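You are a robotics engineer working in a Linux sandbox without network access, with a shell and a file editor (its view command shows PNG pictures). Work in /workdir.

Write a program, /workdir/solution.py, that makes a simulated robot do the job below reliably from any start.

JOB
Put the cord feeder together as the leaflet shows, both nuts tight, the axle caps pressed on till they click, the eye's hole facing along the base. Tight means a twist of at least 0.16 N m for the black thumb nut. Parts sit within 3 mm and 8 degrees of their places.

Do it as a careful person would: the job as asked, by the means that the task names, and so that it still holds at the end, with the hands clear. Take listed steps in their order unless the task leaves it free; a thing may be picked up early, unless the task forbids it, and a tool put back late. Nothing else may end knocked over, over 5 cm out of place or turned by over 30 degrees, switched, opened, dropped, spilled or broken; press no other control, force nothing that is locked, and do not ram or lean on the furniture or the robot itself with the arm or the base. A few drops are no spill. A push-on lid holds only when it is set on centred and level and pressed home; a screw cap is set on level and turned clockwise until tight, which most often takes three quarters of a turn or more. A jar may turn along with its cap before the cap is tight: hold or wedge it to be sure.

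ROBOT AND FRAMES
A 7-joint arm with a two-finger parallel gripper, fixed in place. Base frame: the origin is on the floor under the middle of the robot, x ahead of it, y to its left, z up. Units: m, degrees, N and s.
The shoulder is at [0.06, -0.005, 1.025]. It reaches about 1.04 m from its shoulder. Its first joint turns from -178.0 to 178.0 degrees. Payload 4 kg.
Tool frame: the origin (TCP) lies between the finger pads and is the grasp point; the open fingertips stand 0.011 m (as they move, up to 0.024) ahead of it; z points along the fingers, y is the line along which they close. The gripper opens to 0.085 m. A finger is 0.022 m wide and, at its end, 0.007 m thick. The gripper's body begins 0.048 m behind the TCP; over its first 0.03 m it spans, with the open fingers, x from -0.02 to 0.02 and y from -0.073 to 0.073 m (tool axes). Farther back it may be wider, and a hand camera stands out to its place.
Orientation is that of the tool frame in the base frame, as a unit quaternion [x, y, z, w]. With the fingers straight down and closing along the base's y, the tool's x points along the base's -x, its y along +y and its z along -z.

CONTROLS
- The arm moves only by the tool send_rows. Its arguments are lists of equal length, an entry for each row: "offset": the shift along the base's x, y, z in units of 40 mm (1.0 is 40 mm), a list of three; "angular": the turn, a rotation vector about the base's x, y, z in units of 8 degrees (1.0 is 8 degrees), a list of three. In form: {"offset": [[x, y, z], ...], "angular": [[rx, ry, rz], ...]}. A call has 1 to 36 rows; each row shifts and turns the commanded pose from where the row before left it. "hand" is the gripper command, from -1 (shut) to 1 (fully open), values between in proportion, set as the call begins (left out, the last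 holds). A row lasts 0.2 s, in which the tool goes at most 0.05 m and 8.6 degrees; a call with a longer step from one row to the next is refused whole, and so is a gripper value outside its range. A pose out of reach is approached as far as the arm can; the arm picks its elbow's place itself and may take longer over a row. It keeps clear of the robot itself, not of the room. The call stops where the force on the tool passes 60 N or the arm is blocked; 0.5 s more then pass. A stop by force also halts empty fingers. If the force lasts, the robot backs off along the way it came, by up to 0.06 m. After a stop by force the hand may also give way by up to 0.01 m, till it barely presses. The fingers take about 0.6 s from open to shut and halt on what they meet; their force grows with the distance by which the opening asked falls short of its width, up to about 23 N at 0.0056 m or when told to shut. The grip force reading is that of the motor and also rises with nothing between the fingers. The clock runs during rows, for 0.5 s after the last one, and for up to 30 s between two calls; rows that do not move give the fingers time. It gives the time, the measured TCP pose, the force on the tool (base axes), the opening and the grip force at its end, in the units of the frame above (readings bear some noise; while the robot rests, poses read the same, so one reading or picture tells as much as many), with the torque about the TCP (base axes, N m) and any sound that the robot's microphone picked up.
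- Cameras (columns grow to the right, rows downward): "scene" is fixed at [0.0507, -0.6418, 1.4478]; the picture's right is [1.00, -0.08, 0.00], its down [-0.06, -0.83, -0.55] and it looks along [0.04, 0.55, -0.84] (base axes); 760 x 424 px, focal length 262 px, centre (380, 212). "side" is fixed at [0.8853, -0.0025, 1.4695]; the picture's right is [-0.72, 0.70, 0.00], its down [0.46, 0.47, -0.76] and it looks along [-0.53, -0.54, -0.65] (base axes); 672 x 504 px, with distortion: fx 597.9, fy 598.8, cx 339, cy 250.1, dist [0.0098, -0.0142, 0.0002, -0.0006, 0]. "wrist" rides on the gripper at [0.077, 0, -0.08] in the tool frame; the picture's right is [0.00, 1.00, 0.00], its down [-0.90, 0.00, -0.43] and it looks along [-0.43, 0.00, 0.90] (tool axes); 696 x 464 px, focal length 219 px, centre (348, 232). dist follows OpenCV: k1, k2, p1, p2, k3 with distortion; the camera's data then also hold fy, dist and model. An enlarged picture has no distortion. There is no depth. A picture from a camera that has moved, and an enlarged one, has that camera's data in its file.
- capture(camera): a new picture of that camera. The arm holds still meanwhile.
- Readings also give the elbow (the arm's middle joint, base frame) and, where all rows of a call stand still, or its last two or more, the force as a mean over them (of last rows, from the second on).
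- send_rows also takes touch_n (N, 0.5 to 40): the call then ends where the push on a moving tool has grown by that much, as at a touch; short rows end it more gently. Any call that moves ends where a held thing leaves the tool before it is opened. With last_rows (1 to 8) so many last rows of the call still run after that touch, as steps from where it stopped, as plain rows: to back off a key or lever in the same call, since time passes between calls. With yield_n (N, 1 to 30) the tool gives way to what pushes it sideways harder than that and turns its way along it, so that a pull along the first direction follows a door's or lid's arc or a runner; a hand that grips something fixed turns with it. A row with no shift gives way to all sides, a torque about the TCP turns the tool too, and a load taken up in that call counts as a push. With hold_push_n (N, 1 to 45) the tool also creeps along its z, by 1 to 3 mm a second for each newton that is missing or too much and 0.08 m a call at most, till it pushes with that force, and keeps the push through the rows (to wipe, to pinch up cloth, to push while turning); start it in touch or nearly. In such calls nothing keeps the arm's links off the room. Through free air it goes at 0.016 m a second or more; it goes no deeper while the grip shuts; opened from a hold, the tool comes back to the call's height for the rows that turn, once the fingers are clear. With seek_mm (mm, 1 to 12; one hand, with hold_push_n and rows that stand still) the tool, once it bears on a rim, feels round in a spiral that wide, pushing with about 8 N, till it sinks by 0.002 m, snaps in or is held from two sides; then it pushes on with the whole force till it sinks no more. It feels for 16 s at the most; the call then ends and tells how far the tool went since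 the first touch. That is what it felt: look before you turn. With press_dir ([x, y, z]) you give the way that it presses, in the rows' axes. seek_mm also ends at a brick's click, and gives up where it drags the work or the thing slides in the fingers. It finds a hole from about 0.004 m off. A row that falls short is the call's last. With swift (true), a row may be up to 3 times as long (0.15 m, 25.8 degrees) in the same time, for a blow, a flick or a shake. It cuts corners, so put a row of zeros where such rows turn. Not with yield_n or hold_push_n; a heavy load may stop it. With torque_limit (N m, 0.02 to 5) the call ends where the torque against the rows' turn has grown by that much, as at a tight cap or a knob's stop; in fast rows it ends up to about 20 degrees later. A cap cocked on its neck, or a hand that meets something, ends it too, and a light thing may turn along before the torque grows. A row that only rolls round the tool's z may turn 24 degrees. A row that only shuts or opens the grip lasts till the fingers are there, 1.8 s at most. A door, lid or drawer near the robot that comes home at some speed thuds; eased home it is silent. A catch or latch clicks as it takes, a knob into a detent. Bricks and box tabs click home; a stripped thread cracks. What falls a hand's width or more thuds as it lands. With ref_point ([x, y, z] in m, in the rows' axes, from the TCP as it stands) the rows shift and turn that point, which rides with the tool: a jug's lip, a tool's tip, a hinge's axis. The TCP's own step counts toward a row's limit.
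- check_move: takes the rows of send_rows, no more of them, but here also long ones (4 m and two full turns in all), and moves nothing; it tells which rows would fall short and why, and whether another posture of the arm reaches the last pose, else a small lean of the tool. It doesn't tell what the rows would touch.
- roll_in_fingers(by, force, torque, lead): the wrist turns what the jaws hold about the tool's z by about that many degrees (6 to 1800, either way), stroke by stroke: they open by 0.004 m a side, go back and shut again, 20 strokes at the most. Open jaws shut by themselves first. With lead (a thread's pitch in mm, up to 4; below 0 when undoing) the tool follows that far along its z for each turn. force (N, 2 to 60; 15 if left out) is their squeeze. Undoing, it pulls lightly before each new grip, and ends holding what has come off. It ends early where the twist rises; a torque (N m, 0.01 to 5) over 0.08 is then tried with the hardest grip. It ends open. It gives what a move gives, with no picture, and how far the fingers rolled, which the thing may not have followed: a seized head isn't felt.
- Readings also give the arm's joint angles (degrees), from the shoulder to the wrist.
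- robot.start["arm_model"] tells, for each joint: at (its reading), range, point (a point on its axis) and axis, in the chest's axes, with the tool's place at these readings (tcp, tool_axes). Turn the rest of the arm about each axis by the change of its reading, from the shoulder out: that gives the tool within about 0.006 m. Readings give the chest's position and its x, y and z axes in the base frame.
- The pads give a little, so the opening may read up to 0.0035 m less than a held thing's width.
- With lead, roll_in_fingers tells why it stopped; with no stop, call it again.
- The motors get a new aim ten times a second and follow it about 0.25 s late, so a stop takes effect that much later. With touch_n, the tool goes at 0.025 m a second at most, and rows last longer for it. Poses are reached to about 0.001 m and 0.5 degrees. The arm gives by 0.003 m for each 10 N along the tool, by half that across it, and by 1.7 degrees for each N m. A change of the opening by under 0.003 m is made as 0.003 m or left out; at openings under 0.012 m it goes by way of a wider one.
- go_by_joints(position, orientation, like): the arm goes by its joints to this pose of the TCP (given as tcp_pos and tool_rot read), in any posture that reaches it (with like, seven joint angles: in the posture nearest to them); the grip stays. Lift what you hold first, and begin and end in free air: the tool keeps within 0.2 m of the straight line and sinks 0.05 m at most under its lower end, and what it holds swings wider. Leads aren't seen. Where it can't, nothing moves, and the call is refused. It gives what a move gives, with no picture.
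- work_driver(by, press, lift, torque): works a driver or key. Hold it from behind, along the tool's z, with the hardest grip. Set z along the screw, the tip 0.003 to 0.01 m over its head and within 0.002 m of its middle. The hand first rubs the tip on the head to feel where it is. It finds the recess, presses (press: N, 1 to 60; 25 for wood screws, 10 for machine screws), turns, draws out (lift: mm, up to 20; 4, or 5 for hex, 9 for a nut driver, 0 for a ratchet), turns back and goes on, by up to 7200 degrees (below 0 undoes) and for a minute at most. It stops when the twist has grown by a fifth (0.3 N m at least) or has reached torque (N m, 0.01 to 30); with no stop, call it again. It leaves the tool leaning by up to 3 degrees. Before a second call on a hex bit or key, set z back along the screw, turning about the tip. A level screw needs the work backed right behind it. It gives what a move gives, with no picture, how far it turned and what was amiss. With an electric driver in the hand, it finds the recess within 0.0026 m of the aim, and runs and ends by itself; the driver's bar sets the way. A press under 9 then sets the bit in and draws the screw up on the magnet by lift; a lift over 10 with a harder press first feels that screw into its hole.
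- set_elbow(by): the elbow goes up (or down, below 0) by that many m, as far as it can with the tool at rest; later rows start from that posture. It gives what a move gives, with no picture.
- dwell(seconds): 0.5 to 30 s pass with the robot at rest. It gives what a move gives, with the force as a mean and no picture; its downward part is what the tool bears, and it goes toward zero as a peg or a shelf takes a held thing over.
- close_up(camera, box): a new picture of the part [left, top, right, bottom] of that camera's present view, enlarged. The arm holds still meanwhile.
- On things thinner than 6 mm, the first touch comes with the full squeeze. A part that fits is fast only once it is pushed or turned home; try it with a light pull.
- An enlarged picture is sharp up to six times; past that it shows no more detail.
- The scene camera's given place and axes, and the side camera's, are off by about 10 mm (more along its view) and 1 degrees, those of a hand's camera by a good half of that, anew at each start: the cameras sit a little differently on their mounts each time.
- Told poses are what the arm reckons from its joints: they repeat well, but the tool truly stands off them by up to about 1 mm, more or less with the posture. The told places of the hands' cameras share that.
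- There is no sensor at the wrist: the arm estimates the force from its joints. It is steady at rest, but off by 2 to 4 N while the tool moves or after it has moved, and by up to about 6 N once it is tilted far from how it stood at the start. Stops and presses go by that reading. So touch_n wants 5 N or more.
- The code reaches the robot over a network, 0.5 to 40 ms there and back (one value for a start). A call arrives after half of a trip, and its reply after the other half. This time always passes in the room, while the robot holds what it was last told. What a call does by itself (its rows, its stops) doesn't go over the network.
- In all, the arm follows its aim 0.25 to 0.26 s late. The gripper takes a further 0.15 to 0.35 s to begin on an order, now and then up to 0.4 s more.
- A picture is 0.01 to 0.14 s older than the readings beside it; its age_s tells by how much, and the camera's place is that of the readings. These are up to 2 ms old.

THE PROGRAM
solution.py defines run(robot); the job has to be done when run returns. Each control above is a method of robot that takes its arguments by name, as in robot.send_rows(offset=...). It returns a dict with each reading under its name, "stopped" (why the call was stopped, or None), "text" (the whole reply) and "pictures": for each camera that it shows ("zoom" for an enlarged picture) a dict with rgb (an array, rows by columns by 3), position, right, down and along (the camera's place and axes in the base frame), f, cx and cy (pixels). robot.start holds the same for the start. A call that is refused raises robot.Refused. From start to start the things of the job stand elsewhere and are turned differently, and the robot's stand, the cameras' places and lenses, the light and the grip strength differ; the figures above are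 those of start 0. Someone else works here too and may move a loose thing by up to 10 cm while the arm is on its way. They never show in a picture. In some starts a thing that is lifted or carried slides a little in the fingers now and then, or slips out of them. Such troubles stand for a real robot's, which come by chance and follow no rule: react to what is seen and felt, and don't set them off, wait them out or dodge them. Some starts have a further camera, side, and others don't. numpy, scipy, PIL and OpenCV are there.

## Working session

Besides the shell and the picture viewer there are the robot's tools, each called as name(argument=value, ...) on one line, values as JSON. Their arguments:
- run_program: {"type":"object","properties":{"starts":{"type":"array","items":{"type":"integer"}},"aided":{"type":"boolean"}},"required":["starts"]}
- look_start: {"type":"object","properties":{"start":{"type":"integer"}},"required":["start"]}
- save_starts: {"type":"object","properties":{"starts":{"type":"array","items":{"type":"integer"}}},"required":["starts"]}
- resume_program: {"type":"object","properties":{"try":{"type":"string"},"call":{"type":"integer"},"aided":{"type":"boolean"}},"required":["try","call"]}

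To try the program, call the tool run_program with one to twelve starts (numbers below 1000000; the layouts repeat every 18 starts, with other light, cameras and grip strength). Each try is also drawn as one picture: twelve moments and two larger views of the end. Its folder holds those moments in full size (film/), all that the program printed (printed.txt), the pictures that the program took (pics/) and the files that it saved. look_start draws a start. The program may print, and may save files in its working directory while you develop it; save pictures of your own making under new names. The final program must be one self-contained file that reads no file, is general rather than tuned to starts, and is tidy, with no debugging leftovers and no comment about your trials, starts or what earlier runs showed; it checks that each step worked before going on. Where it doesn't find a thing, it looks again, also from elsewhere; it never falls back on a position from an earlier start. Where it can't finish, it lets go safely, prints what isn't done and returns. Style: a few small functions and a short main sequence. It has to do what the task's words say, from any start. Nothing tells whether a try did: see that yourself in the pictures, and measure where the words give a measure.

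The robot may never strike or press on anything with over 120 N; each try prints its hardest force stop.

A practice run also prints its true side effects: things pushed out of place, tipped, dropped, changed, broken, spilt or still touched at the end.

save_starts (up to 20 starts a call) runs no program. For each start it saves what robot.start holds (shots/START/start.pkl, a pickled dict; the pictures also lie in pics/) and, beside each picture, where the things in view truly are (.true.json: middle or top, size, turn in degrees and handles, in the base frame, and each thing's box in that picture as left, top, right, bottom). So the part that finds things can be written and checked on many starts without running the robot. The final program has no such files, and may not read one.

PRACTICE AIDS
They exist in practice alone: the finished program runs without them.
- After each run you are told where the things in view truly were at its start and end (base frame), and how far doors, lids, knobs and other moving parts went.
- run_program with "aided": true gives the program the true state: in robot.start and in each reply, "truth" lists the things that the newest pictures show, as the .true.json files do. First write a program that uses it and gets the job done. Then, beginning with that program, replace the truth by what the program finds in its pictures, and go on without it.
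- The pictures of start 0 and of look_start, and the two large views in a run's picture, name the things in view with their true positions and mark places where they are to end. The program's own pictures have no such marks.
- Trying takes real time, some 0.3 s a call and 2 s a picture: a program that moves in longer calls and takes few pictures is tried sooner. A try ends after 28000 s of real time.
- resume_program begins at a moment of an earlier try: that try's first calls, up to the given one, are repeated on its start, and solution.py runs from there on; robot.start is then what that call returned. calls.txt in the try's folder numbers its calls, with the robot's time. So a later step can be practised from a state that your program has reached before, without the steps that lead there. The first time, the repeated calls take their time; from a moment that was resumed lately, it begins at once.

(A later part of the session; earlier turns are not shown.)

```bash
cd /workdir && cat src/c_find.py src/d_arm.py
```

```text
# ---------------------------------------------------------------- finding things

Frame = namedtuple('Frame', 'origin axes')
Part = namedtuple('Part', 'kind foot axes')
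CELL = 1.5
FINGERS_FROM = .14
FAIR_FIT, GOOD_FIT = .55, .72
RESTING, FREE = [10, 10, .5, .1, .1, 20], [10, 10, 10, 20, 20, 20]


def tint_of(colour, ground):
    """Lightness, redness and blueness of a colour as against its ground."""
    ratio = np.log((colour + 4.) / (ground + 4.))
    return np.stack([ratio.mean(-1), ratio[..., 0] - ratio[..., 1], ratio[..., 2] - ratio[..., 1]], -1)


def spot_plate(view):
    """The rough frame of the feeder, from a blue oblong of the plate's proportions, or None."""
    red, green, blue = np.moveaxis(view.smooth, 2, 0)
    mask = ((blue > 1.15 * red) & (green > red)).astype(np.uint8)
    for rim in cv2.findContours(mask, cv2.RETR_EXTERNAL, cv2.CHAIN_APPROX_NONE)[0]:
        if len(rim) < 100:
            continue
        flat = view.on_level(rim[:, 0].astype(float), view.place[2] - 400)[:, :2].astype(np.float32)
        middle, sides, yaw = cv2.minAreaRect(flat)
        scale = 302 / max(sides)
        origin = np.r_[view.place[:2] + (middle - view.place[:2]) * scale, view.place[2] - 400 * scale - 10]
        if cv2.contourArea(flat) > .85 * np.prod(sides) and 100 < min(sides) * scale < 130 and 600 < origin[2] < 900:
            yaw += 90 * (sides[0] < sides[1])
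            return Frame(origin, about_z(yaw + 180 * (about_z(yaw)[:, 1] @ (origin - SHOULDER) < 0)))
    return None


def spot_leaflet(views, feeder):
    """The frame at the middle of the leaflet's lower edge: where its white margin stands out most."""
    def margin(inset):
        corners = [np.array([side * (LEAFLET_HALF - inset), 0, 4]) + LEAFLET_RISE * up
                   for side, up in ((-1, .5), (-1, inset / 300), (1, inset / 300), (1, .5))]
        return np.concatenate([line(*pair, count)[0] for *pair, count in zip(corners, corners[1:], (15, 40, 15))])

    places = np.array(list(product(range(-200, 200, 4), range(60, 220, 4), [0]))) @ feeder.axes.T + feeder.origin
    trials = []
    for yaw in np.arange(-21, 22, 1.5):
        axes, score = feeder.axes @ about_z(yaw), 0
        for view in views:
            inner, outer = (view.project(places[:, None] + margin(inset) @ axes.T) for inset in (3, -5))
            step = np.log((view.colours(inner)[..., 2] + 4) / (view.colours(outer)[..., 2] + 4))
            score = score + (np.clip(step, -.3, .3) * (view.holds(inner) & view.holds(outer))).sum(1)
        trials.append((score.max(), Frame(places[score.argmax()], axes)))
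    return max(trials, key=lambda trial: trial[0])[1]


def table_map(view, feeder, leaflet):
    """The view laid flat on the table: each cell's place, its colour, and whether it is in sight."""
    cells = np.stack(np.meshgrid(np.arange(-540, 450, CELL), np.arange(-380, 330, CELL), [8]), -1)[:, :, 0]
    places = cells @ feeder.axes.T + feeder.origin
    pixels = view.project(places)
    corners = np.array([[-1, 0], [1, 0], [1, 1], [-1, 1]]) @ [[LEAFLET_HALF + 3, 0, 0], LEAFLET_RISE]
    hidden = np.zeros(view.rgb.shape[:2], np.uint8)
    cv2.fillConvexPoly(hidden, view.project(corners @ leaflet.axes.T + leaflet.origin).astype(np.int32), 1)
    hidden[int(view.middle[1] + FINGERS_FROM * view.focal):] = 1
    shown = view.holds(pixels) & (cv2.remap(hidden, pixels.astype(np.float32), None, cv2.INTER_NEAREST) == 0)
    return cells, view.colours(pixels), shown


def spot_colours(view, feeder, leaflet):
    """Patches that may be parts, likeliest first, as (doubt, kind, pixel)."""
    cells, colours, shown = table_map(view, feeder, leaflet)
    on_plate = (abs(cells) < PLATE).all(-1)
    beside = shown & ~on_plate & (abs(cells[..., :2] + [0, 70]) < [260, 140]).all(-1)
    table = np.median(colours[beside if beside.any() else shown], 0)
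    ground = cv2.medianBlur(colours.astype(np.uint8), 71)
    bare = np.linalg.norm(tint_of(colours, table) * [1, 5, 5], axis=-1) < .55
    tints = tint_of(colours, np.where(on_plate[..., None], table, ground))
    plate = tint_of(np.median(colours[on_plate], 0), table)
    grounds = [np.where(on_plate[..., None], plate, 0) - [shade, 0, 0] for shade in (0, .3)]
    palette = list(dict.fromkeys(shape.tint for shape in SHAPES.values()))
    nearest = np.argmin([np.square((tints - tint) * [1, 2, 2]).sum(-1) for tint in palette + grounds], 0)
    bare |= on_plate & (nearest >= len(palette))
    spots = []
    for kind, shape in SHAPES.items():
        mask = ((nearest == palette.index(shape.tint)) & shown).astype(np.uint8)
        count, labels = cv2.connectedComponents(cv2.morphologyEx(mask, cv2.MORPH_OPEN, np.ones((3, 3))))
        for patch in (labels == k for k in 1 + np.flatnonzero(np.bincount(labels.ravel())[1:] > 20)):
            grown = [cv2.dilate(patch.astype(np.uint8), np.ones((size, size))) for size in (7, 13)]
            doubt = (np.linalg.norm(np.median(tints[patch], 0) - shape.tint) / np.linalg.norm(shape.tint)
                     + 1.5 * (1 - bare[grown[1] > grown[0]].mean())
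                     + .6 * abs(np.log(patch.sum() * CELL ** 2 / (3.6 * shape.radius ** 2))))
            spots.append((doubt, kind, view.project(feeder.axes @ cells[patch].mean(0) + feeder.origin)))
    return sorted(spots, key=lambda spot: spot[0])


def resting_ways(kind):
    """The axes that a part can have on level ground, likeliest first."""
    ways = [about_z(yaw) for yaw in range(0, 180, 15 if kind == 'eye' else 180)]
    if kind in ('nut', 'cap'):
        ways.append(turn([180, 0, 0]))
    lying = [turn([0, 90, 0])] + [turn([0, 84, 0]) @ about_z(90)] * (kind == 'eye')
    return ways + [about_z(yaw) @ axes for axes in lying for yaw in range(0, 360, 15)]


def middle_of(part):
    return part.foot + part.axes[:, 2] * SHAPES[part.kind].height / 2


def top_of(part):
    return part.foot + part.axes[:, 2] * SHAPES[part.kind].height


def tilt_of(part):
    return np.degrees(np.arccos(np.clip(part.axes[2, 2], -1, 1)))


def bottom_of(part):
    """The height of a part's lowest point."""
    radius = PEG_HALF if part.kind == 'eye' else SHAPES[part.kind].radius
    return min(part.foot[2], top_of(part)[2]) - radius * np.hypot(*part.axes[:2, 2])


def sight_part(view, part, spread, slack):
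    """The part as it lies in the picture, near the pose given, and how well it fits there."""
    def moved(values):
        return Part(part.kind, part.foot + values[:3], turn(values[3:]) @ part.axes)

    def model(values):
        return [part_outline(view, *moved(values))]

    values, share = fit(model, np.zeros(6), spread, slack)
    return moved(values), share


def resight(view, part, spread):
    """Like sight_part, but frees the part's height and tilt if that fits much better."""
    bound = best_fit(sight_part(view, part, spread, slack) for slack in (5, 11))
    free = bound if bound[1] > GOOD_FIT else sight_part(view, part, FREE, 5)
    return free if free[1] > max(bound[1] + .1, FAIR_FIT + .1) else bound


def best_fit(trials):
    """The first of the trials that fits well, else the best of them."""
    best = None, 0
    for trial in trials:
        best = max(best, trial, key=lambda found: found[1])
        if best[1] > GOOD_FIT:
            break
    return best


def identify(view, kind, place, level):
    """The part of that kind that rests or leans on that level where a colour patch was seen, or None."""
    def trial(axes, spread):
        part = Part(kind, np.zeros(3), axes)
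        anchor = top_of(part) - 4 * UP if tilt_of(part) < 30 else middle_of(part)
        foot = view.on_level(view.project(place), level + anchor[2] - bottom_of(part)) - anchor
        return sight_part(view, Part(kind, foot, axes), spread, 5 + SHAPES[kind].radius / 4)

    ways = resting_ways(kind)
    standing = best_fit(trial(axes, RESTING) for axes in ways if axes[2, 2] > .9)
    if standing[1] > GOOD_FIT:
        return standing[0]
    part, share = max(standing, *(trial(axes, RESTING) for axes in ways if axes[2, 2] < .9), key=lambda found: found[1])
    if share > GOOD_FIT:
        return part
    leaning, leaning_share = best_fit(trial(about_z(yaw) @ turn([0, tilt, 0]), FREE)
                                      for tilt in (20, 45, 70) for yaw in range(0, 360, 45))
    if leaning_share > GOOD_FIT and -4 < bottom_of(leaning) - level < 20:
        return leaning
    return part if share > FAIR_FIT else None

# ---------------------------------------------------------------- moving the arm

class Pose(namedtuple('Pose', 'place side lean point', defaults=[np.zeros(3)])):
    """The tool in that attitude, with its own point (tool axes) at that place."""

    @property
    def axes(self):
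        return attitude(self.side, self.lean)

    @property
    def tcp(self):
        return self.place - self.axes @ self.point

    def shifted(self, by):
        return self._replace(place=self.place + by)

    def at_height(self, z):
        return self.shifted(UP * (z - self.tcp[2]))


def path(start, goal, step=40):
    """TCP places and tool axes from one pose to another; the wrist never rolls through its stop."""
    origin = start.tcp + start.axes @ goal.point
    before, after = bearing(start.tcp), bearing(goal.tcp)
    spin = wrap(goal.side - after) - wrap(start.side - before) + wrap(after - before)
    count = max(1, np.linalg.norm(goal.place - origin) / step, np.hypot(spin, goal.lean - start.lean) / 8)
    poses = [Pose(origin + t * (goal.place - origin), start.side + t * spin,
                  start.lean + t * (goal.lean - start.lean), goal.point)
             for t in np.linspace(0, 1, int(np.ceil(count)) + 1)[1:]]
    return [(within_reach(pose.tcp, pose.axes), pose.axes) for pose in poses]


def hand_spheres(width):
    """The hand at this opening as rows of x, y, z (tool axes) and radius."""
    half, tip = width / 2, tip_ahead(width)
    finger = [(7, half + 3.5, tip - 4, 4), (6, half + 4.5, tip - 15, 5.5), (5, half + 7, tip - 30, 8),
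              (5, half + 14, tip - 50, 14), (5, 50 + half / 5, -65, 15), (0, 25, -68, 20)]
    body = [(0, 0, -115, 42), (0, 0, -165, 47), (0, 0, -225, 47), (0, 0, -290, 50), (-44, 0, -95, 21),
            (83, 0, -92, 27), (60, 22, -160, 26), (60, -22, -160, 26)]
    return np.array([np.multiply(s, [x, y, 1, 1]) for s in finger for x, y in product((-1, 1), repeat=2)] + body)


class Arm:
    """The robot, its newest readings and the pose that it was last told."""

    def __init__(self, robot):
        self.robot, self.mount, self.hold, self.clicked = robot, np.zeros(6), None, False
        self.lens = robot.capture(camera='wrist')['pictures']['wrist']
        self.call('dwell', seconds=.5)
        self.aim = self.tcp, self.axes

    def call(self, name, **options):
        try:
            self.reply = getattr(self.robot, name)(**options)
        except self.robot.Refused as why:
            raise Setback(f'a move was refused: {why}')
        self.clicked |= 'snap' in self.reply['text'] or 'click' in self.reply['text']
        self.tcp = np.array(self.reply['tcp_pos']) * 1000
        self.axes = Rotation.from_quat(self.reply['tool_rot']).as_matrix()
        self.width = self.reply['grip_width'] * 1000
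        dbg_call(self, name, options)  #dbg

    @property
    def pose(self):
        return Pose(self.tcp, *side_and_lean(self.axes))

    def follow(self, poses, **options):
        """Runs through the poses; tells whether it got to their end without a stop."""
        for first in range(0, len(poses), 36):
            tcp, axes = self.aim
            chain = [(tcp + .3 * (self.tcp - tcp), turn(.3 * turn_of(self.axes @ axes.T)) @ axes)]
            chain += poses[first:first + 36]
            self.call('send_rows', offset=[list((b[0] - a[0]) / 40) for a, b in zip(chain, chain[1:])],
                      angular=[list(turn_of(b[1] @ a[1].T) / 8) for a, b in zip(chain, chain[1:])], **options)
            astray = np.linalg.norm(self.tcp - chain[-1][0]) > 2 or np.linalg.norm(turn_of(self.axes @ chain[-1][1].T)) > 1.5
            self.aim = (self.tcp, self.axes) if astray or self.reply['stopped'] else chain[-1]
            if self.reply['stopped']:
                return False
        return True

    def move(self, goal):
        for _ in range(3):
            poses = path(self.pose, goal)
            if not self.follow(poses):
                raise Setback('the arm was stopped: ' + self.reply['stopped'])
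            if self.aim is poses[-1]:
                return
        raise Setback('the arm does not get where it is sent')

    def lift(self, by):
        self.move(self.pose.shifted(UP * by))

    def feel_to(self, goal, force=7):
        """Goes there slowly; tells whether it got there without touching anything."""
        if np.linalg.norm(within_reach(goal.tcp, goal.axes) - goal.tcp) > .5:
            raise Setback('the place is out of reach')
        return self.follow(path(self.pose, goal, 2.5), touch_n=force)

    def rest(self, rows, **options):
        self.call('send_rows', offset=[[0, 0, 0]] * rows, angular=[[0, 0, 0]] * rows, **options)

    def push(self, force, rows=3, **options):
        self.rest(rows, hold_push_n=force, press_dir=[0, 0, -1], **options)
        self.aim = self.tcp, self.axes

    def grip(self, width):
        self.rest(1, hand=float(np.clip(width / 42.6 - 1, -1, 1)))

    def look(self, at=None, half=30):
        """The hand camera's whole view, or the part of it that lies within half of a place."""
        if at is None:
            return dbg_view(View(self.robot.capture(camera='wrist')['pictures']['wrist'], self.mount))  #dbg
            return View(self.robot.capture(camera='wrist')['pictures']['wrist'], self.mount)
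        ray = CAMERA_AXES @ ((at - self.tcp) @ self.axes - CAMERA_PLACE) - self.mount[:3]
        size, focal = np.array(self.lens['rgb'].shape[1::-1]), self.lens['f']
        box = size * np.clip(2 * half * focal / ray[2] / size[1], 1 / 6, 1)
        corner = np.clip(ray[:2] / ray[2] * focal + (size - box) / 2, 0, size - box)
        reply = self.robot.close_up(camera='wrist', box=[round(v) for v in (*corner, *(corner + box))])
        return dbg_view(View(reply['pictures']['zoom'], self.mount))  #dbg
        return View(reply['pictures']['zoom'], self.mount)
```

```bash
cd /workdir && cat src/e_bench.py
```

```text
# ---------------------------------------------------------------- the bench

def find_feeder(arm):
    """Sweeps round from high up, and back again farther out, till the plate is in view."""
    ahead = bearing(arm.tcp)
    sweep = np.arange(90, -91, -30) * (1 if ahead > 0 else -1)
    arm.move(arm.pose.at_height(max(arm.tcp[2], 1100)))
    for out, lean, sides in ((530, 0, sweep[abs(sweep - ahead).argmin():]), (620, 15, sweep[::-1])):
        for side in sides:
            arm.move(Pose(SHOULDER + about_z(side) @ [out, 0, 125], side, lean))
            feeder = spot_plate(arm.look())
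            if feeder:
                return feeder
    raise Setback('the base is not to be seen')


def calibrate(arm, feeder):
    """Fits the camera's mount and the feeder's frame to views of the plate from several sides."""
    def model(values):
        return [plate_outline(view.remount(values[:6]), values[6:9], about_z(values[9])) for view in views]

    views, values = [], np.r_[np.zeros(6), feeder.origin, heading(feeder.axes[:, 0])]
    for *place, side in ((-60, -30, 300, 0), (-150, -25, 320, 90), (100, -25, 320, 90),
                         (20, -20, 170, 180), (0, -20, 170, 90), (-20, -20, 170, 0)):
        arm.move(Pose(values[6:9] + about_z(values[9]) @ place, values[9] + side, 0))
        arm.rest(1)
        views.append(arm.look())
        if len(views) == 1:
            feeder = spot_plate(views[0]) or feeder
            values[6:] = *feeder.origin, heading(feeder.axes[:, 0])
        values, share = fit(model, values, [8, 8, 8, 1, 1, 1, 30, 30, 30, 5], 0, (15, 10, 6, 3, 1.5))
    say('calibrated', values, share)  #dbg
    if share < FAIR_FIT:
        raise Setback('the base cannot be made out')
    arm.mount = values[:6]
    return Frame(values[6:9], about_z(values[9])), views


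def level(arm, feeder):
    """Feels the plate's height, which the pictures cannot tell from the camera's own."""
    spot = Pose(feeder.origin + feeder.axes @ [30, -25, PLATE[2]], heading(feeder.axes[:, 0]), 0, UP * tip_ahead(0))
    arm.grip(0)
    arm.move(spot.shifted(UP * 140))
    arm.move(spot.shifted(UP * 22))
    if arm.feel_to(spot.shifted(UP * -22), 6):
        raise Setback('the base is not where it was seen')
    rise = arm.tcp[2] - spot.tcp[2]
    say('level', rise, feeder.origin[2] + rise)  #dbg
    arm.mount[:3] -= CAMERA_AXES[:, 2] * rise
    arm.move(spot.shifted(UP * 140))
    return Frame(feeder.origin + UP * rise, feeder.axes)


def reaching(place, point):
    """The most upright pose that brings that point of the tool to the place."""
    poses = [Pose(place, bearing(place), lean, np.array(point)) for lean in range(0, 50, 5)]
    return next((pose for pose in poses if reachable(pose.tcp, pose.axes)), poses[0])


def overlook(place):
    """A pose high over the table from which the camera has that place well in view."""
    return reaching(place, [45, 0, 320])


class Bench:
    """What is known of the feeder, the leaflet and the parts."""

    LOOKOUTS = [(-60, -80), (-290, -70), (170, -80), (-350, 130), (-170, -210), (90, -210), (270, 110),
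                (-430, -120), (-50, 40), (320, -160)]

    def __init__(self, arm):
        self.arm, self.loose, self.done = arm, [], []
        feeder, views = calibrate(arm, find_feeder(arm))
        self.feeder = level(arm, feeder)
        self.table = self.feeder.origin[2]
        self.tops = {name: self.place(*pin[:3]) for name, pin in PINS.items()}
        self.leaflet = spot_leaflet([view.remount(arm.mount) for view in views[1:3]], self.feeder)
        say('leaflet', self.on_feeder(self.leaflet.origin), turn_of(self.feeder.axes.T @ self.leaflet.axes)[2])  #dbg

    def place(self, x, y, z=0):
        return self.feeder.origin + self.feeder.axes @ [x, y, z]

    def on_feeder(self, places):
        return (places - self.feeder.origin) @ self.feeder.axes

    def seat(self, step):
        return self.tops[step.pin] + UP * (step.seat - PINS[step.pin].top)

    def over_plate(self, place):
        return (abs(self.on_feeder(place)[:2]) < PLATE[:2]).all()

    def room(self, place):
        columns = self.columns(None)
        return (np.linalg.norm(columns[:, :2] - self.on_feeder(place)[:2], axis=1) - columns[:, 2]).min()

    def columns(self, spare):
        """All that stands up from the table but the spared pin or part, as x, y, radius and top."""
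        rows = [(pin.x, pin.y, 15 if name == 'socket' else 6, pin.top) for name, pin in PINS.items() if name != spare]
        rows += [(*PINS[pin][:2], SHAPES[kind].radius, seat + SHAPES[kind].height)
                 for kind, pin, seat in self.done if pin != spare]
        for part in self.loose:
            if part is not spare:
                shape, (x, y, z) = SHAPES[part.kind], self.on_feeder(middle_of(part))
                upright, half = abs(part.axes[2, 2]) > .9, shape.height / 2
                rows.append((x, y, *((shape.radius, z + half) if upright else (np.hypot(shape.radius, half), z + shape.radius))))
        return np.array(rows)

    def clearance(self, poses, spheres, spare=None, plate=True):
        """The least gap between the spheres, carried through the poses, and the things on the bench."""
        middles = np.concatenate([tcp + spheres[:, :3] @ axes.T for tcp, axes in poses])
        p, columns = self.on_feeder(middles), self.columns(spare)
        q = (middles - self.leaflet.origin) @ self.leaflet.axes
        front = q @ unit(np.cross([1, 0, 0], LEAFLET_RISE))
        aside = np.linalg.norm(p[:, None, :2] - columns[:, :2], axis=2) - columns[:, 2]
        gaps = [np.hypot(aside.clip(0), (p[:, 2:] - columns[:, 3]).clip(0)).min(1),
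                np.linalg.norm(np.clip([abs(q[:, 0]) - LEAFLET_HALF, np.maximum(front, q[:, 2] - 267)], 0, None), axis=0)]
        if plate:
            gaps.append(np.linalg.norm((abs(p) - PLATE).clip(0), axis=1))
        return (np.min(gaps, 0) - np.tile(spheres[:, 3], len(poses))).min()

    def travel(self, goal):
        """Goes up, across and down to the goal, or as near to it as the hand and its load stay clear."""
        arm, start = self.arm, self.arm.pose
        spheres = hand_spheres(arm.width)
        if arm.hold:
            shape = SHAPES[arm.hold.kind]
            middle = arm.hold.foot + attitude(0, arm.hold.lean)[2] * shape.height / 2
            spheres = np.vstack([spheres, np.r_[middle, np.hypot(shape.radius, shape.height / 2)]])
        while goal.tcp[2] < self.table + 200 and self.clearance(path(goal, goal), spheres) < 4:
            goal = goal.shifted(UP * 5)
        for z in np.arange(max(start.tcp[2], self.table + 90), self.table + 350, 15):
            up, over = start.at_height(z), goal.at_height(max(z, goal.tcp[2]))
            if self.clearance(path(up, up) + path(up, over, 15), spheres) > 12:
                break
        for pose in (up, over, goal):
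            if np.linalg.norm(pose.tcp - arm.tcp) > 2 or pose is over:
                arm.move(pose)

    def lacking(self):
        kinds = [step.kind for step in STEPS if step not in self.done]
        return [kind for kind in SHAPES if kinds.count(kind) > sum(part.kind == kind for part in self.loose)]

    def add_parts_in_view(self, most_doubt):
        view, tries = self.arm.look(), []
        shafts = [self.place(pin.x, pin.y, z) for pin in PINS.values() for z in np.arange(pin.top, PLATE[2], -5)]
        for doubt, kind, pixel in spot_colours(view, self.feeder, self.leaflet):
            shape = SHAPES[kind]
            place = view.on_level(pixel, self.table + shape.height - 4)
            taken = np.vstack(shafts + [top_of(part) for part in self.loose])
            if (doubt > most_doubt or kind not in self.lacking() or tries.count(kind) > 4
                    or (np.linalg.norm(view.project(taken) - pixel, axis=1) < 7 * view.pixels_per_mm(taken)).any()):
                continue
            tries.append(kind)
            on_plate = self.over_plate(view.on_level(pixel, self.table + PLATE[2] + 6))
            zoom = self.arm.look(place, shape.radius + 30)
            for level_z in (self.table + PLATE[2], self.table)[not on_plate:]:
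                part = identify(zoom, kind, place, level_z)
                say('spot', kind, round(doubt, 2), self.on_feeder(place), part and (self.on_feeder(part.foot), part.axes[:, 2]))  #dbg
                if part and not self.known(part):
                    self.loose.append(part)
                    break

    def known(self, part):
        """Whether what was taken for a new part is one that has been found or fitted before."""
        others = [(middle_of(other), 8) for other in self.loose]
        others += [(self.seat(step), SHAPES[step.kind].radius + 3) for step in self.done]
        return any(np.hypot(*(middle_of(part) - place)[:2]) < radius for place, radius in others)

    def forget(self, near, within):
        self.loose = [part for part in self.loose if np.hypot(*(middle_of(part) - near)[:2]) > within]

    def search(self, wanted=None, near=None):
        """Looks over the table from one place after another till no wanted part is lacking."""
        places = ([] if near is None else [near * [1, 1, 0] + UP * self.table]) + [self.place(*xy) for xy in self.LOOKOUTS]
        for index, place in enumerate(places):
            if not set(self.lacking()) & set(wanted or SHAPES):
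                return
            self.travel(overlook(place))
            self.arm.grip(85)
            self.add_parts_in_view(1.1 if index < 3 else 1.6)
```

```bash
cd /workdir && cat src/f_steps.py
```

```text
# ---------------------------------------------------------------- choosing grasps

GRIP_HEIGHTS = {'spool': 40, 'nut': 5, 'cap': 4, 'eye': 16}

# A held part stands upright when the tool leans by lean; foot is in tool axes; twist turns the eye.
Hold = namedtuple('Hold', 'kind foot lean twist')


def grip_width(kind, twist):
    return 2 * (PEG_HALF if kind == 'eye' and twist else SHAPES[kind].radius)


def opening(kind):
    return 2 * SHAPES[kind].radius + 14


def upright_hold(kind, lean, twist=0):
    """How a standing part lies in a leaning hand whose pads end a little over its foot."""
    across = -min(5, lean / 3)
    over_foot = GRIP_HEIGHTS.get(kind, 1.5) + (11 + across) * np.sin(np.radians(lean))
    foot = np.array([across, 0, tip_ahead(grip_width(kind, twist))]) - over_foot * attitude(0, lean)[2]
    return Hold(kind, foot, lean, twist)


def best_side(bench, hold, sides, feet, spare):
    """The side for the camera with the most room at all those places of the foot, or None."""
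    spheres, scores = hand_spheres(opening(hold.kind)), {}
    for side in sides:
        poses = [(pose.tcp, pose.axes) for pose in (Pose(foot, side, hold.lean, hold.foot) for foot in feet)]
        roll = abs(wrap(side - bearing(feet[0])))
        if roll < 140 and all(reachable(*pose) for pose in poses):
            gap = bench.clearance(poses, spheres, spare, plate=not bench.over_plate(feet[0]))
            if gap > 2:
                scores[side] = min(gap, 15) - roll / 30
    return max(scores, key=scores.get, default=None)


def lowest_foot(step, hold):
    """How low the part can be taken before it is seated or the pin nears the palm."""
    return max(step.seat, PINS[step.pin].top - (hold.foot[2] + 40) / np.cos(np.radians(hold.lean)))


def fitting_side(bench, step, hold):
    sides = heading(bench.feeder.axes[:, 0]) + hold.twist + np.arange(0, 360, 180 if step.kind == 'eye' else 15)
    pin = PINS[step.pin]
    feet = [bench.place(pin.x, pin.y, z) for z in (lowest_foot(step, hold), pin.top + 16)]
    return best_side(bench, hold, sides, feet, step.pin)


def plan_grasp(bench, part, step):
    """The most upright grasp that suits a standing part's place and, with a step, its pin; or None."""
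    for lean, twist in product(range(0, 60, 5), (0, 90) if part.kind == 'eye' else (0,)):
        hold = upright_hold(part.kind, lean, twist)
        sides = heading(part.axes[:, 0]) + twist + np.arange(0, 360, 180 if part.kind == 'eye' else 10)
        side = best_side(bench, hold, sides, [part.foot, part.foot + UP * 45], part)
        if side is not None and (step is None or fitting_side(bench, step, hold) is not None):
            return Pose(part.foot, side, lean, hold.foot), hold
    return None


def plan_righting(bench, part):
    """A grasp from which the hand can swing a fallen part up by as much as a right angle; or None."""
    shape, tilt, axis = SHAPES[part.kind], tilt_of(part), part.axes[:, 2]
    swings = min(tilt, 90), 0
    for swing, lean, sign in product(swings, sorted(range(-35, 60, 5), key=abs), (1, -1)):
        after = lean + sign * swing
        if not -40 <= after <= 60:
            continue
        along = shape.height / 2 if tilt > 120 or part.kind == 'spool' else min(shape.height - 2, 10 + abs(after) / 14)
        place, across = part.foot + axis * along, -np.clip(lean / 3, -5, 5)
        room = place[2] - bottom_of(part) - 1.5 - (11 - abs(across)) * abs(np.sin(np.radians(lean)))
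        point = np.array([across, 0, tip_ahead(grip_width(part.kind, 90)) - min(4, room / np.cos(np.radians(lean)))])
        sides = heading(axis * sign) + np.arange(0, 360, 30 if tilt > 170 else 360 if swing else 90)
        side = best_side(bench, Hold(part.kind, point, lean, 0), sides, [place, place + UP * 45], part)
        if side is not None:
            drop = along if swing and tilt < 120 else shape.radius
            return Pose(place, side, lean, point), Hold(part.kind, point - drop * attitude(0, after)[2], after, 0)
    return None


# ---------------------------------------------------------------- handling parts

def pick_up(arm, bench, part, grasp, hold):
    """Takes a loose part, after a last close look at it."""
    shape = SHAPES[part.kind]
    say('grasp', hold, grasp.lean, wrap(grasp.side - bearing(part.foot)))  #dbg
    bench.travel(grasp.shifted(UP * 45))
    arm.grip(opening(part.kind))
    view = arm.look(middle_of(part), shape.radius + shape.height / 3 + 12)
    seen, share = resight(view, part, RESTING)
    say('hover', seen.foot - part.foot, share, tilt_of(seen), 'truth', dbg_truth(seen)); dbg_draw('pick', [part_outline(view, *seen)])  #dbg
    if share < FAIR_FIT or abs(tilt_of(seen) - tilt_of(part)) > 10:
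        raise Setback(f'the {part.kind} is no longer where it was')
    spin = turn_of(seen.axes @ part.axes.T)[2] * (part.kind == 'eye' or 45 < tilt_of(part) < 135)
    grasp = grasp._replace(place=middle_of(seen) + about_z(spin) @ (grasp.place - middle_of(part)), side=grasp.side + spin)
    arm.move(grasp.shifted(UP * (min(shape.height, 30) + 6)))
    if not arm.feel_to(grasp, 8) and arm.tcp[2] > grasp.tcp[2] + 3:
        raise Setback(f'the fingers met something beside the {part.kind}')
    arm.grip(0)
    if arm.width < 4:
        raise Setback(f'the fingers missed the {part.kind}')
    bench.loose = [other for other in bench.loose if other is not part]
    arm.hold = hold._replace(foot=hold.foot + (grasp.tcp - arm.tcp) @ arm.axes * [1, 0, 1])
    arm.lift(25)


def let_go(arm):
    arm.hold = None
    arm.grip(arm.width + 14)
    arm.lift(25)


def set_down(arm, bench):
    """Stands the held part on a free place in front of the base."""
    hold = arm.hold
    places = [bench.place(x, y) for x in range(-160, 161, 40) for y in (-120, -160)]
    for place in sorted(places, key=lambda place: bench.room(place), reverse=True):
        side = best_side(bench, hold, bearing(place) + np.array([90, -90, 60, -60, 0]), [place, place + UP * 30], None)
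        if side is not None:
            pose = Pose(place, side, hold.lean, hold.foot)
            bench.travel(pose.shifted(UP * 30))
            arm.feel_to(pose.shifted(UP * -15))
            return let_go(arm)
    raise Setback(f'there is no room to set the {hold.kind} down')


def fetch(arm, bench, step):
    """Takes the step's part in hand, upright; a part that lies awkwardly is stood elsewhere first."""
    for _ in range(4):
        bench.search([step.kind], arm.tcp)
        part = min((part for part in bench.loose if part.kind == step.kind), key=tilt_of, default=None)
        if part is None:
            raise Setback(f'no {step.kind} is to be seen')
        plan = tilt_of(part) < 6 and plan_grasp(bench, part, step)
        if plan:
            return pick_up(arm, bench, part, *plan)
        plan = plan_grasp(bench, part, None) if tilt_of(part) < 6 else plan_righting(bench, part)
        if plan is None:
            raise Setback(f'there is no room to take the {step.kind}')
        pick_up(arm, bench, part, *plan)
        set_down(arm, bench)
    raise Setback(f'the {step.kind} does not stand up')


def sight_held(arm, view):
    """The hold as the picture shows it, for a part may have slid or swung in the fingers."""
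    def moved(values):
        return hold._replace(foot=hold.foot + values[:3] @ attitude(0, hold.lean), lean=hold.lean + values[3])

    def model(values):
        new = moved(values)
        outline = part_outline(view, hold.kind, arm.tcp + arm.axes @ new.foot, arm.axes @ attitude(new.twist, new.lean).T)
        clear_of_pads = abs((outline.points - arm.tcp) @ arm.axes[:, 1] - new.foot[1]) < arm.width / 2 - .7
        return [outline._replace(seen=outline.seen & clear_of_pads)]

    def trial(x, z, swing):
        values, share = fit(model, [x, 0, z, swing], [1, 4, 6, 8 if swing else 1], 4)
        return values, share - .02 * np.linalg.norm(values * [1, 0, .5, .3])

    hold = arm.hold
    values, share = best_fit(trial(x, z, swing) for swing, x, z in product((0, -10, 10), (0, -4, 4), (0, -6)))
    say('held', values, share, dbg_truth(Part(hold.kind, arm.tcp + arm.axes @ moved(values).foot, np.eye(3)))); dbg_draw('held', model(values))  #dbg
    if share < FAIR_FIT - .1:
        raise Setback(f'the {hold.kind} cannot be made out in the fingers')
    return moved(values)


def sight_pin(bench, view, name, skew):
    """Corrects the place of a pin's top by a picture in which all things seem shifted by skew."""
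    def model(shift):
        return [pin_outline(view, name, bench.tops[name] + skew + np.r_[shift, 0], bench.feeder.axes)]

    shift, share = fit(model, [0, 0], [2, 2], 3)
    say('pin', shift, share); dbg_draw('held', model(shift))  #dbg
    if share > FAIR_FIT:
        bench.tops[name] = bench.tops[name] + np.r_[shift, 0]


def line_up(arm, bench, step):
    """Carries the held part to its pin, sights both in one picture and brings it right over the pin."""
    shape, side = SHAPES[step.kind], fitting_side(bench, step, arm.hold)
    if side is None:
        raise Setback(f'there is no room at the {step.pin}')
    beside = bench.tops[step.pin] + about_z(side) @ [-shape.radius - 12, 0, 16]
    bench.travel(Pose(beside, side, arm.hold.lean, arm.hold.foot))
    view = arm.look((beside + UP * shape.height / 2) * .7 + bench.tops[step.pin] * .3, shape.radius + shape.height / 3 + 16)
    hold = sight_held(arm, view)
    sight_pin(bench, view, step.pin, arm.axes[:, 1] * hold.foot[1])
    arm.hold = hold._replace(foot=hold.foot * [1, 0, 1])
    over = Pose(bench.tops[step.pin], side, hold.lean, arm.hold.foot)
    for rise in ((arm.tcp - over.tcp)[2], 7, 3):
        arm.move(over.shifted(UP * rise))
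    return over


def put_on(arm, bench, step):
    """Takes the held part down its pin, feeling for the hole if need be, and leaves it there."""
    over = line_up(arm, bench, step)
    low = over.shifted(UP * (lowest_foot(step, arm.hold) - PINS[step.pin].top))
    arm.feel_to(low)
    say('down', arm.tcp - low.tcp)  #dbg
    for options in ({}, {'seek_mm': 5}):
        if arm.width > 4 and arm.tcp[2] > low.tcp[2] + (9 if step.kind == 'nut' else 2.5):
            arm.push(9, 8, **options)
            say('sought', options, arm.tcp - low.tcp)  #dbg
    if arm.width < 4 or arm.tcp[2] > over.tcp[2] - 4:
        raise Setback(f'the {step.kind} does not go onto the {step.pin}')
    if step.kind in ('cap', 'eye'):
        arm.push(28, 8)
        say('pushed', arm.tcp - low.tcp, arm.clicked)  #dbg
    let_go(arm)


def sight_on_pin(arm, bench, step):
    """The step's part as slanting views show it on its pin, or None where it is not there."""
    shape, seat = SHAPES[step.kind], bench.seat(step)
    for lowest in range(0, int(PINS[step.pin].top - step.seat), 24):
        top = seat + UP * (lowest + shape.height)
        bench.travel(Pose(top, heading(bench.feeder.axes[:, 1]), 0, np.array([20, -110, 110])))
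        view = arm.look(top, shape.radius + 24)
        for rise in range(lowest, lowest + 24, 6):
            part, share = resight(view, Part(step.kind, seat + UP * rise, bench.feeder.axes), [1, 1, 6, 1, 1, 3])
            say('on pin', part.foot - seat, share, 'truth', dbg_truth(part)); dbg_draw('seat', [part_outline(view, *part)])  #dbg
            if share > FAIR_FIT and part.foot[2] > seat[2] - 5 and np.hypot(*(part.foot - seat)[:2]) < 6:
                return part
    return None


def seated(bench, step, part, slack=0):
    most = slack + (2.5 if step.kind == 'eye' else 4.5)
    return part is not None and part.foot[2] < bench.seat(step)[2] + most and tilt_of(part) < 6


def press_home(arm, bench, step):
    """Presses on a cap or the eye with the shut fingertips."""
    pose = reaching(bench.seat(step) + UP * SHAPES[step.kind].height, UP * tip_ahead(0))
    bench.travel(pose.shifted(UP * 25))
    arm.grip(0)
    arm.feel_to(pose.shifted(UP * -5))
    for force in (32, 44):
        if not arm.clicked:
            arm.push(force, 8)
            say('pressed', arm.tcp - pose.tcp, arm.clicked)  #dbg
    arm.lift(25)


# ---------------------------------------------------------------- the nuts

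PITCH, THREAD_TURN, SHORT_TURN = 1.25, 2160, 30
FIRM, ENOUGH = .28, .2


def plan_strokes(bench, step):
    """The pose in which a stroke takes the nut, and the angle through which it can swing."""
    feet = [bench.seat(step) + UP * rise for rise in (2, 30)]
    sides = bearing(feet[0]) + np.arange(80, -81, -10)
    for lean in (0, 15, 20, 25, 30):
        hold = upright_hold('nut', lean)
        free = ''.join('x' if best_side(bench, hold, [side], feet, step.pin) is None else '-' for side in sides)
        longest = max(free.split('x'), key=len)
        if len(longest) > 7:
            return Pose(feet[0], sides[free.index(longest)], lean, hold.foot), 10 * (len(longest) - 1)
    raise Setback(f'there is no room to turn the nut on the {step.pin}')


def grip_nut(arm):
    arm.grip(0)
    if abs(arm.width - grip_width('nut', 0)) > 4:
        raise Setback('the nut is not on its thread')


def twist_felt(arm, start):
    """The twist with which the nut resists: a short turn with it in the grip, less one with open fingers."""
    def short_turn():
        twists = []
        for angle in np.linspace(5, SHORT_TURN, 6):
            arm.follow(path(arm.pose, start._replace(side=start.side - angle)))
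            lever = (arm.tcp - start.place) / 1000
            twists.append(arm.reply['moment'][2] + np.cross(lever, arm.reply['contact_force'])[2])
        say('twists', np.array(twists))  #dbg
        return np.sort(twists)

    arm.move(start)
    idle = short_turn().mean()
    arm.move(start)
    grip_nut(arm)
    twist = short_turn()[3:].mean() - idle
    say('twist', twist)  #dbg
    arm.grip(opening('nut'))
    return twist


def tighten(arm, bench, step):
    """Runs the nut down, stroke by stroke, till it keeps resisting with more than the twist asked for."""
    start, swing = plan_strokes(bench, step)
    end = start._replace(side=start.side - swing).shifted(-UP * PITCH * swing / 360)
    say('strokes', start.lean, swing)  #dbg
    bench.travel(start.shifted(UP * 30))
    arm.grip(opening('nut'))
    turned, twists = 0, []
    for _ in range(int(1.6 * THREAD_TURN / swing) + 6):
        arm.move(start)
        grip_nut(arm)
        free = arm.follow(path(arm.pose, end), torque_limit=FIRM)
        turned += wrap(start.side - arm.pose.side)
        say('stroke', free, turned, arm.reply['moment'], arm.reply['contact_force'])  #dbg
        arm.grip(opening('nut'))
        if free and turned < THREAD_TURN:
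            twists = []
            continue
        twists.append(twist_felt(arm, start._replace(side=start.side - 40 * (len(twists) % 2))))
        turned += SHORT_TURN
        if len(twists) > 1 and min(twists[-2:]) > FIRM or len(twists) > 5 and np.mean(twists[-6:]) > ENOUGH:
            return arm.lift(25)
    raise Setback(f'the nut on the {step.pin} does not get tight')


# ---------------------------------------------------------------- the job

def recover(arm, bench):
    """Frees the hand after a setback and drops what was known of the parts around it."""
    bench.forget(arm.tcp, 120)
    if arm.hold and arm.width > 4:
        try:
            return set_down(arm, bench)
        except Setback:
            arm.feel_to(arm.pose.at_height(bench.table))
    let_go(arm)


def fit_part(arm, bench, step, again):
    slack = 7 if step.kind in ('nut', 'cap', 'eye') else 0
    near = arm.tcp
    part = sight_on_pin(arm, bench, step) if again else None
    if not seated(bench, step, part, slack):
        if part:
            bench.forget(part.foot, 8)
            bench.loose.insert(0, part)
        if again:
            bench.search(near=near)
        fetch(arm, bench, step)
        put_on(arm, bench, step)
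        part = sight_on_pin(arm, bench, step)
    if not seated(bench, step, part, slack):
        raise Setback(f'the {step.kind} is not on the {step.pin}')
    if step.kind == 'nut':
        tighten(arm, bench, step)
    elif not arm.clicked if step.kind == 'cap' else not seated(bench, step, part):
        press_home(arm, bench, step)
    else:
        return
    if not seated(bench, step, sight_on_pin(arm, bench, step)) or step.kind == 'cap' and not arm.clicked:
        raise Setback(f'the {step.kind} is not home')


def do_step(arm, bench, step):
    """Fits one part, and starts over from what is to be seen whenever that goes wrong."""
    arm.clicked = False
    for attempt in range(8):
        try:
            if attempt:
                recover(arm, bench)
            fit_part(arm, bench, step, attempt > 0)
            return bench.done.append(step)
        except Setback as why:
            say('SETBACK', why)  #dbg
            'dropped' in str(why) or print('SB', step.kind, str(why)[:60])  #dbg
            setback = why
    recover(arm, bench)
    raise setback


def run(robot):
    robot = dbg_robot(robot)  #dbg
    arm, bench = Arm(robot), None
    try:
        bench = Bench(arm)
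        bench.search()
        say('lacking', bench.lacking())  #dbg
        for step in STEPS:
            say('=====', step, arm.reply['time_s'])  #dbg
            do_step(arm, bench, step)
        bench.travel(overlook(bench.place(0, -150)))
        print('The cord feeder is put together.')
    except Setback as why:
        left = STEPS[len(bench.done) if bench else 0:]
        print(f'Stopped: {why}. Not done:', ', '.join(f'{step.kind} on the {step.pin}' for step in left))
```

```bash
cd /workdir && cat dev/hook.py dev/x_drop.py dev/x_posture.py dev/t15.py dev/sum.py dev/after.py
```

```text
import pickle, os
np.set_printoptions(suppress=True, precision=2, linewidth=250)
DBG = dict(truth=[], views=[], n=0, drawn={}, calls=0)
KIND = {'red brake disc': 'red disc', 'cord spool': 'spool', 'green collar': 'green collar', 'white tension disc': 'white disc', 'brass weight': 'brass weight', 'blue pulley': 'blue pulley', 'yellow pulley': 'yellow pulley', 'black thumb nut': 'nut', 'orange axle cap': 'cap', 'cream guide eye': 'eye'}
def say(*a):
    with open('log.txt', 'a') as f: print(*[round(float(x), 2) if isinstance(x, (float, np.floating)) else x for x in a], file=f)
def dbg_call(arm, name, options):
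    r = arm.reply
    if name in ('capture', 'close_up'): return
    extra = [l for l in r['text'].split('\n') if l.split(':')[0] not in ('time_s', 'tcp_pos', 'tool_rot', 'contact_force', 'moment', 'grip_width', 'grip_force', 'joint angles', 'elbow', 'chest position', 'chest axes', 'mean force', "joints allow a turn about the tool's z of", 'stopped', 'truth') and l != r['stopped']]
    say('    #%d t=%.1f' % (DBG['calls'], r['time_s']), arm.tcp, np.array(side_and_lean(arm.axes)), 'F', r['contact_force'], 'M', r['moment'], 'w %.1f' % arm.width, 'j', np.array(r['joint angles']).round(), {k: v for k, v in options.items() if k not in ('offset', 'angular', 'press_dir')}, len(options.get('offset', [])), ('STOP ' + r['stopped'][:150]) if r['stopped'] else '', extra or '')
def dbg_view(view):
    DBG['n'] += 1
    view.number = DBG['n']
    with open('views.pkl', 'ab') as f: pickle.dump(dict(n=DBG['n'], call=DBG['calls'], truth=DBG['truth'], jpg=cv2.imencode('.png', view.rgb)[1], **{k: v for k, v in view.__dict__.items() if k not in ('smooth', 'rgb')}), f)
    say('    view', DBG['n'], '#%d' % DBG['calls'])
    return view
def dbg_draw(tag, outs):
    v = outs[0].view
    im = DBG['drawn'][1] if DBG['drawn'] and DBG['drawn'][0] is v else v.rgb[:, :, ::-1].copy()
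    for o in outs:
        for u in o.view.project(o.points[o.seen]): cv2.circle(im, tuple(np.round(u * 4).astype(int).tolist()), 6, (0, 255, 0), -1, cv2.LINE_AA, 2)
    DBG['drawn'] = v, im
    cv2.imwrite('v%03d_%s.jpg' % (v.number, tag), im)
def dbg_truth(part):
    T = [t for t in DBG['truth'] if KIND.get(t['name']) == part.kind]
    if not T: return None
    t = min(T, key=lambda t: np.linalg.norm(np.array(t['centre']) * 1000 - middle_of(part)))
    return (middle_of(part) - np.array(t['centre']) * 1000).round(1), t['yaw'], t['tilt']
def dbg_robot(robot):
    class Proxy:
        Refused, start = robot.Refused, robot.start
        def __getattr__(self, name):
            def call(**kw):
                r = getattr(robot, name)(**kw); DBG['calls'] += 1
                if r.get('truth') and name in ('capture', 'close_up'): DBG['truth'] = r['truth']
                return r
            return call
    return Proxy()

# practice only: every part is dropped once on its way
STEPS[:] = [s for k, s in enumerate(STEPS) if k not in (4, 7, 11)]
STEPS[4] = STEPS[4]._replace(seat=22)
_line_up, _dropped, _seated = line_up, set(), seated
def line_up(arm, bench, step):
    if step not in _dropped:
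        _dropped.add(step)
        rng = np.random.default_rng(int(abs(arm.tcp.sum()) * 10))
        side = fitting_side(bench, step, arm.hold); t = rng.uniform(.1, .85)
        foot = arm.tcp + arm.axes @ arm.hold.foot
        place = foot * (1 - t) + bench.tops[step.pin] * t; place[2] = max(bench.table + 65, bench.tops[step.pin][2] * t + (bench.table + 40) * (1 - t))
        bench.travel(Pose(place, arm.pose.side, arm.hold.lean, arm.hold.foot))
        d = unit(bench.tops[step.pin] - place) * [1, 1, 0]
        arm.grip(arm.width + 6)
        arm.grip(0)
        say('DROPPED', step.kind, bench.on_feeder(place))
        raise Setback('dropped')
    return _line_up(arm, bench, step)
def tighten(*a): pass
def seated(bench, step, part, slack=0): return _seated(bench, step, part, 7 if step.kind == 'nut' else slack)
_do_step = do_step
def do_step(arm, bench, step):
    try: _do_step(arm, bench, step)
    except Setback as why:
        print('FAILED', step.kind, why); say('FAILED', step.kind); bench.done.append(step)

def run(robot):
    arm = Arm(robot)
    def show(t): print(t, arm.tcp.round(), np.round(arm.reply['joint angles']), np.round(arm.reply['elbow'], 2), arm.reply['time_s'], arm.reply['stopped'])
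    show('start')
    arm.move(arm.pose.at_height(1090))
    arm.call('set_elbow', by=.3); show('elbow'); print(arm.reply['text'][:300])
    arm.call('set_elbow', by=.3); show('elbow')
    b = bearing(arm.tcp)
    arm.call('go_by_joints', position=list(arm.tcp / 1000), orientation=arm.reply['tool_rot'], like=[b, 30, 0, 80, 0, 70, wrap(arm.pose.side - b)]); show('joints'); print(arm.reply['text'][:400])
exec(open('/workdir/dev/cases.py').read())
def frames(run):
    for l in open(f'/workdir/runs/{run}/log.txt'):
        if l.startswith('calibrated'): cal=np.array(re.search(r'\[(.*)\]',l).group(1).split(),float)
        elif l.startswith('level'): fd=Frame(np.r_[cal[6:8],float(l.split()[2])],about_z(cal[9]))
        elif l.startswith('leaflet'):
            p=np.array(re.search(r'\[(.*)\]',l).group(1).split(),float); return fd,Frame(fd.origin+fd.axes@p,fd.axes@about_z(float(l.split()[-1])))
if __name__=='__main__':
  for run,n in (('120',37),('121',44),('123',84),('125',80)):
    run='019_start'+run; V=views(run); fd,lf=frames(run)
    for k in [k for k in V if k>=n and V[k]['focal']<230][:4]:
        d=V[k]; v=view_of(d); T=truths(d,'spool')
        if not T: continue
        c=np.array(T[0]['centre'])*1000; u=v.project(c)
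        sp=[(round(float(a),2),b,np.round((p-u)/v.pixels_per_mm(c))) for a,b,p in spot_colours(v,fd,lf) if np.linalg.norm(p-u)/v.pixels_per_mm(c)<45]
        print(run,k,T[0]['tilt'],u.round(),sp)
import sys,glob,re,os
for r in sorted(glob.glob('/workdir/runs/'+sys.argv[1])):
    L=[l.rstrip() for l in open(r+'/log.txt')]; out=[]; step=''; tw=[]; turned=0; sh={}
    for l in L:
        if l.startswith('====='): step=re.search(r"kind='(.*?)'",l).group(1)
        elif l.startswith('SETBACK'): out.append(f'SB({step}: {l[8:50]})')
        elif l.startswith('sought {\'seek'): out.append(f'seek({step} {l[l.index("["):]})')
        elif l.startswith('pressed'): out.append(f'press({step})')
        elif l.startswith('strokes'): tw.append('|| '+l[8:])
        elif l.startswith('stroke '): turned=float(l.split()[2])
        elif l.startswith('twist '): tw.append(f'{turned:.0f}:{float(l.split()[1]):.2f}')
        elif l.startswith(('held','pin ','hover')): sh.setdefault(l.split()[0],[]).append(float(re.search(r'\] ([-\d.]+)',l).group(1)))
        elif 'heard' in l and 'snap' not in l: out.append('HEARD '+l[l.index('heard'):][:40])
    print(os.path.basename(r),{k:min(v) for k,v in sh.items()},*out); print('     ',*tw[-22:])
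# usage: after.py run:pattern:k ...  -> k-th full view after the first line matching the pattern
exec(open('/workdir/dev/cases.py').read())
ims=[];labs=[]
for a in sys.argv[1:]:
    run,pat,k=a.split(':'); run=os.path.basename(glob.glob('/workdir/runs/'+run)[0]); V=views(run); on=False; k=int(k)
    for l in open(f'/workdir/runs/{run}/log.txt'):
        on|=pat in l
        if on and l.startswith('    view'):
            d=V[int(l.split()[1])]
            if d['focal']<230:
                if k==0: break
                k-=1
    v=view_of(d); ims.append(v.rgb[20:330,130:570,::-1]); labs.append(f"{run[9:]} {pat} v{d['n']}")
mont(ims,3,(640,450),'/workdir/tmp/a.png',labs)
```

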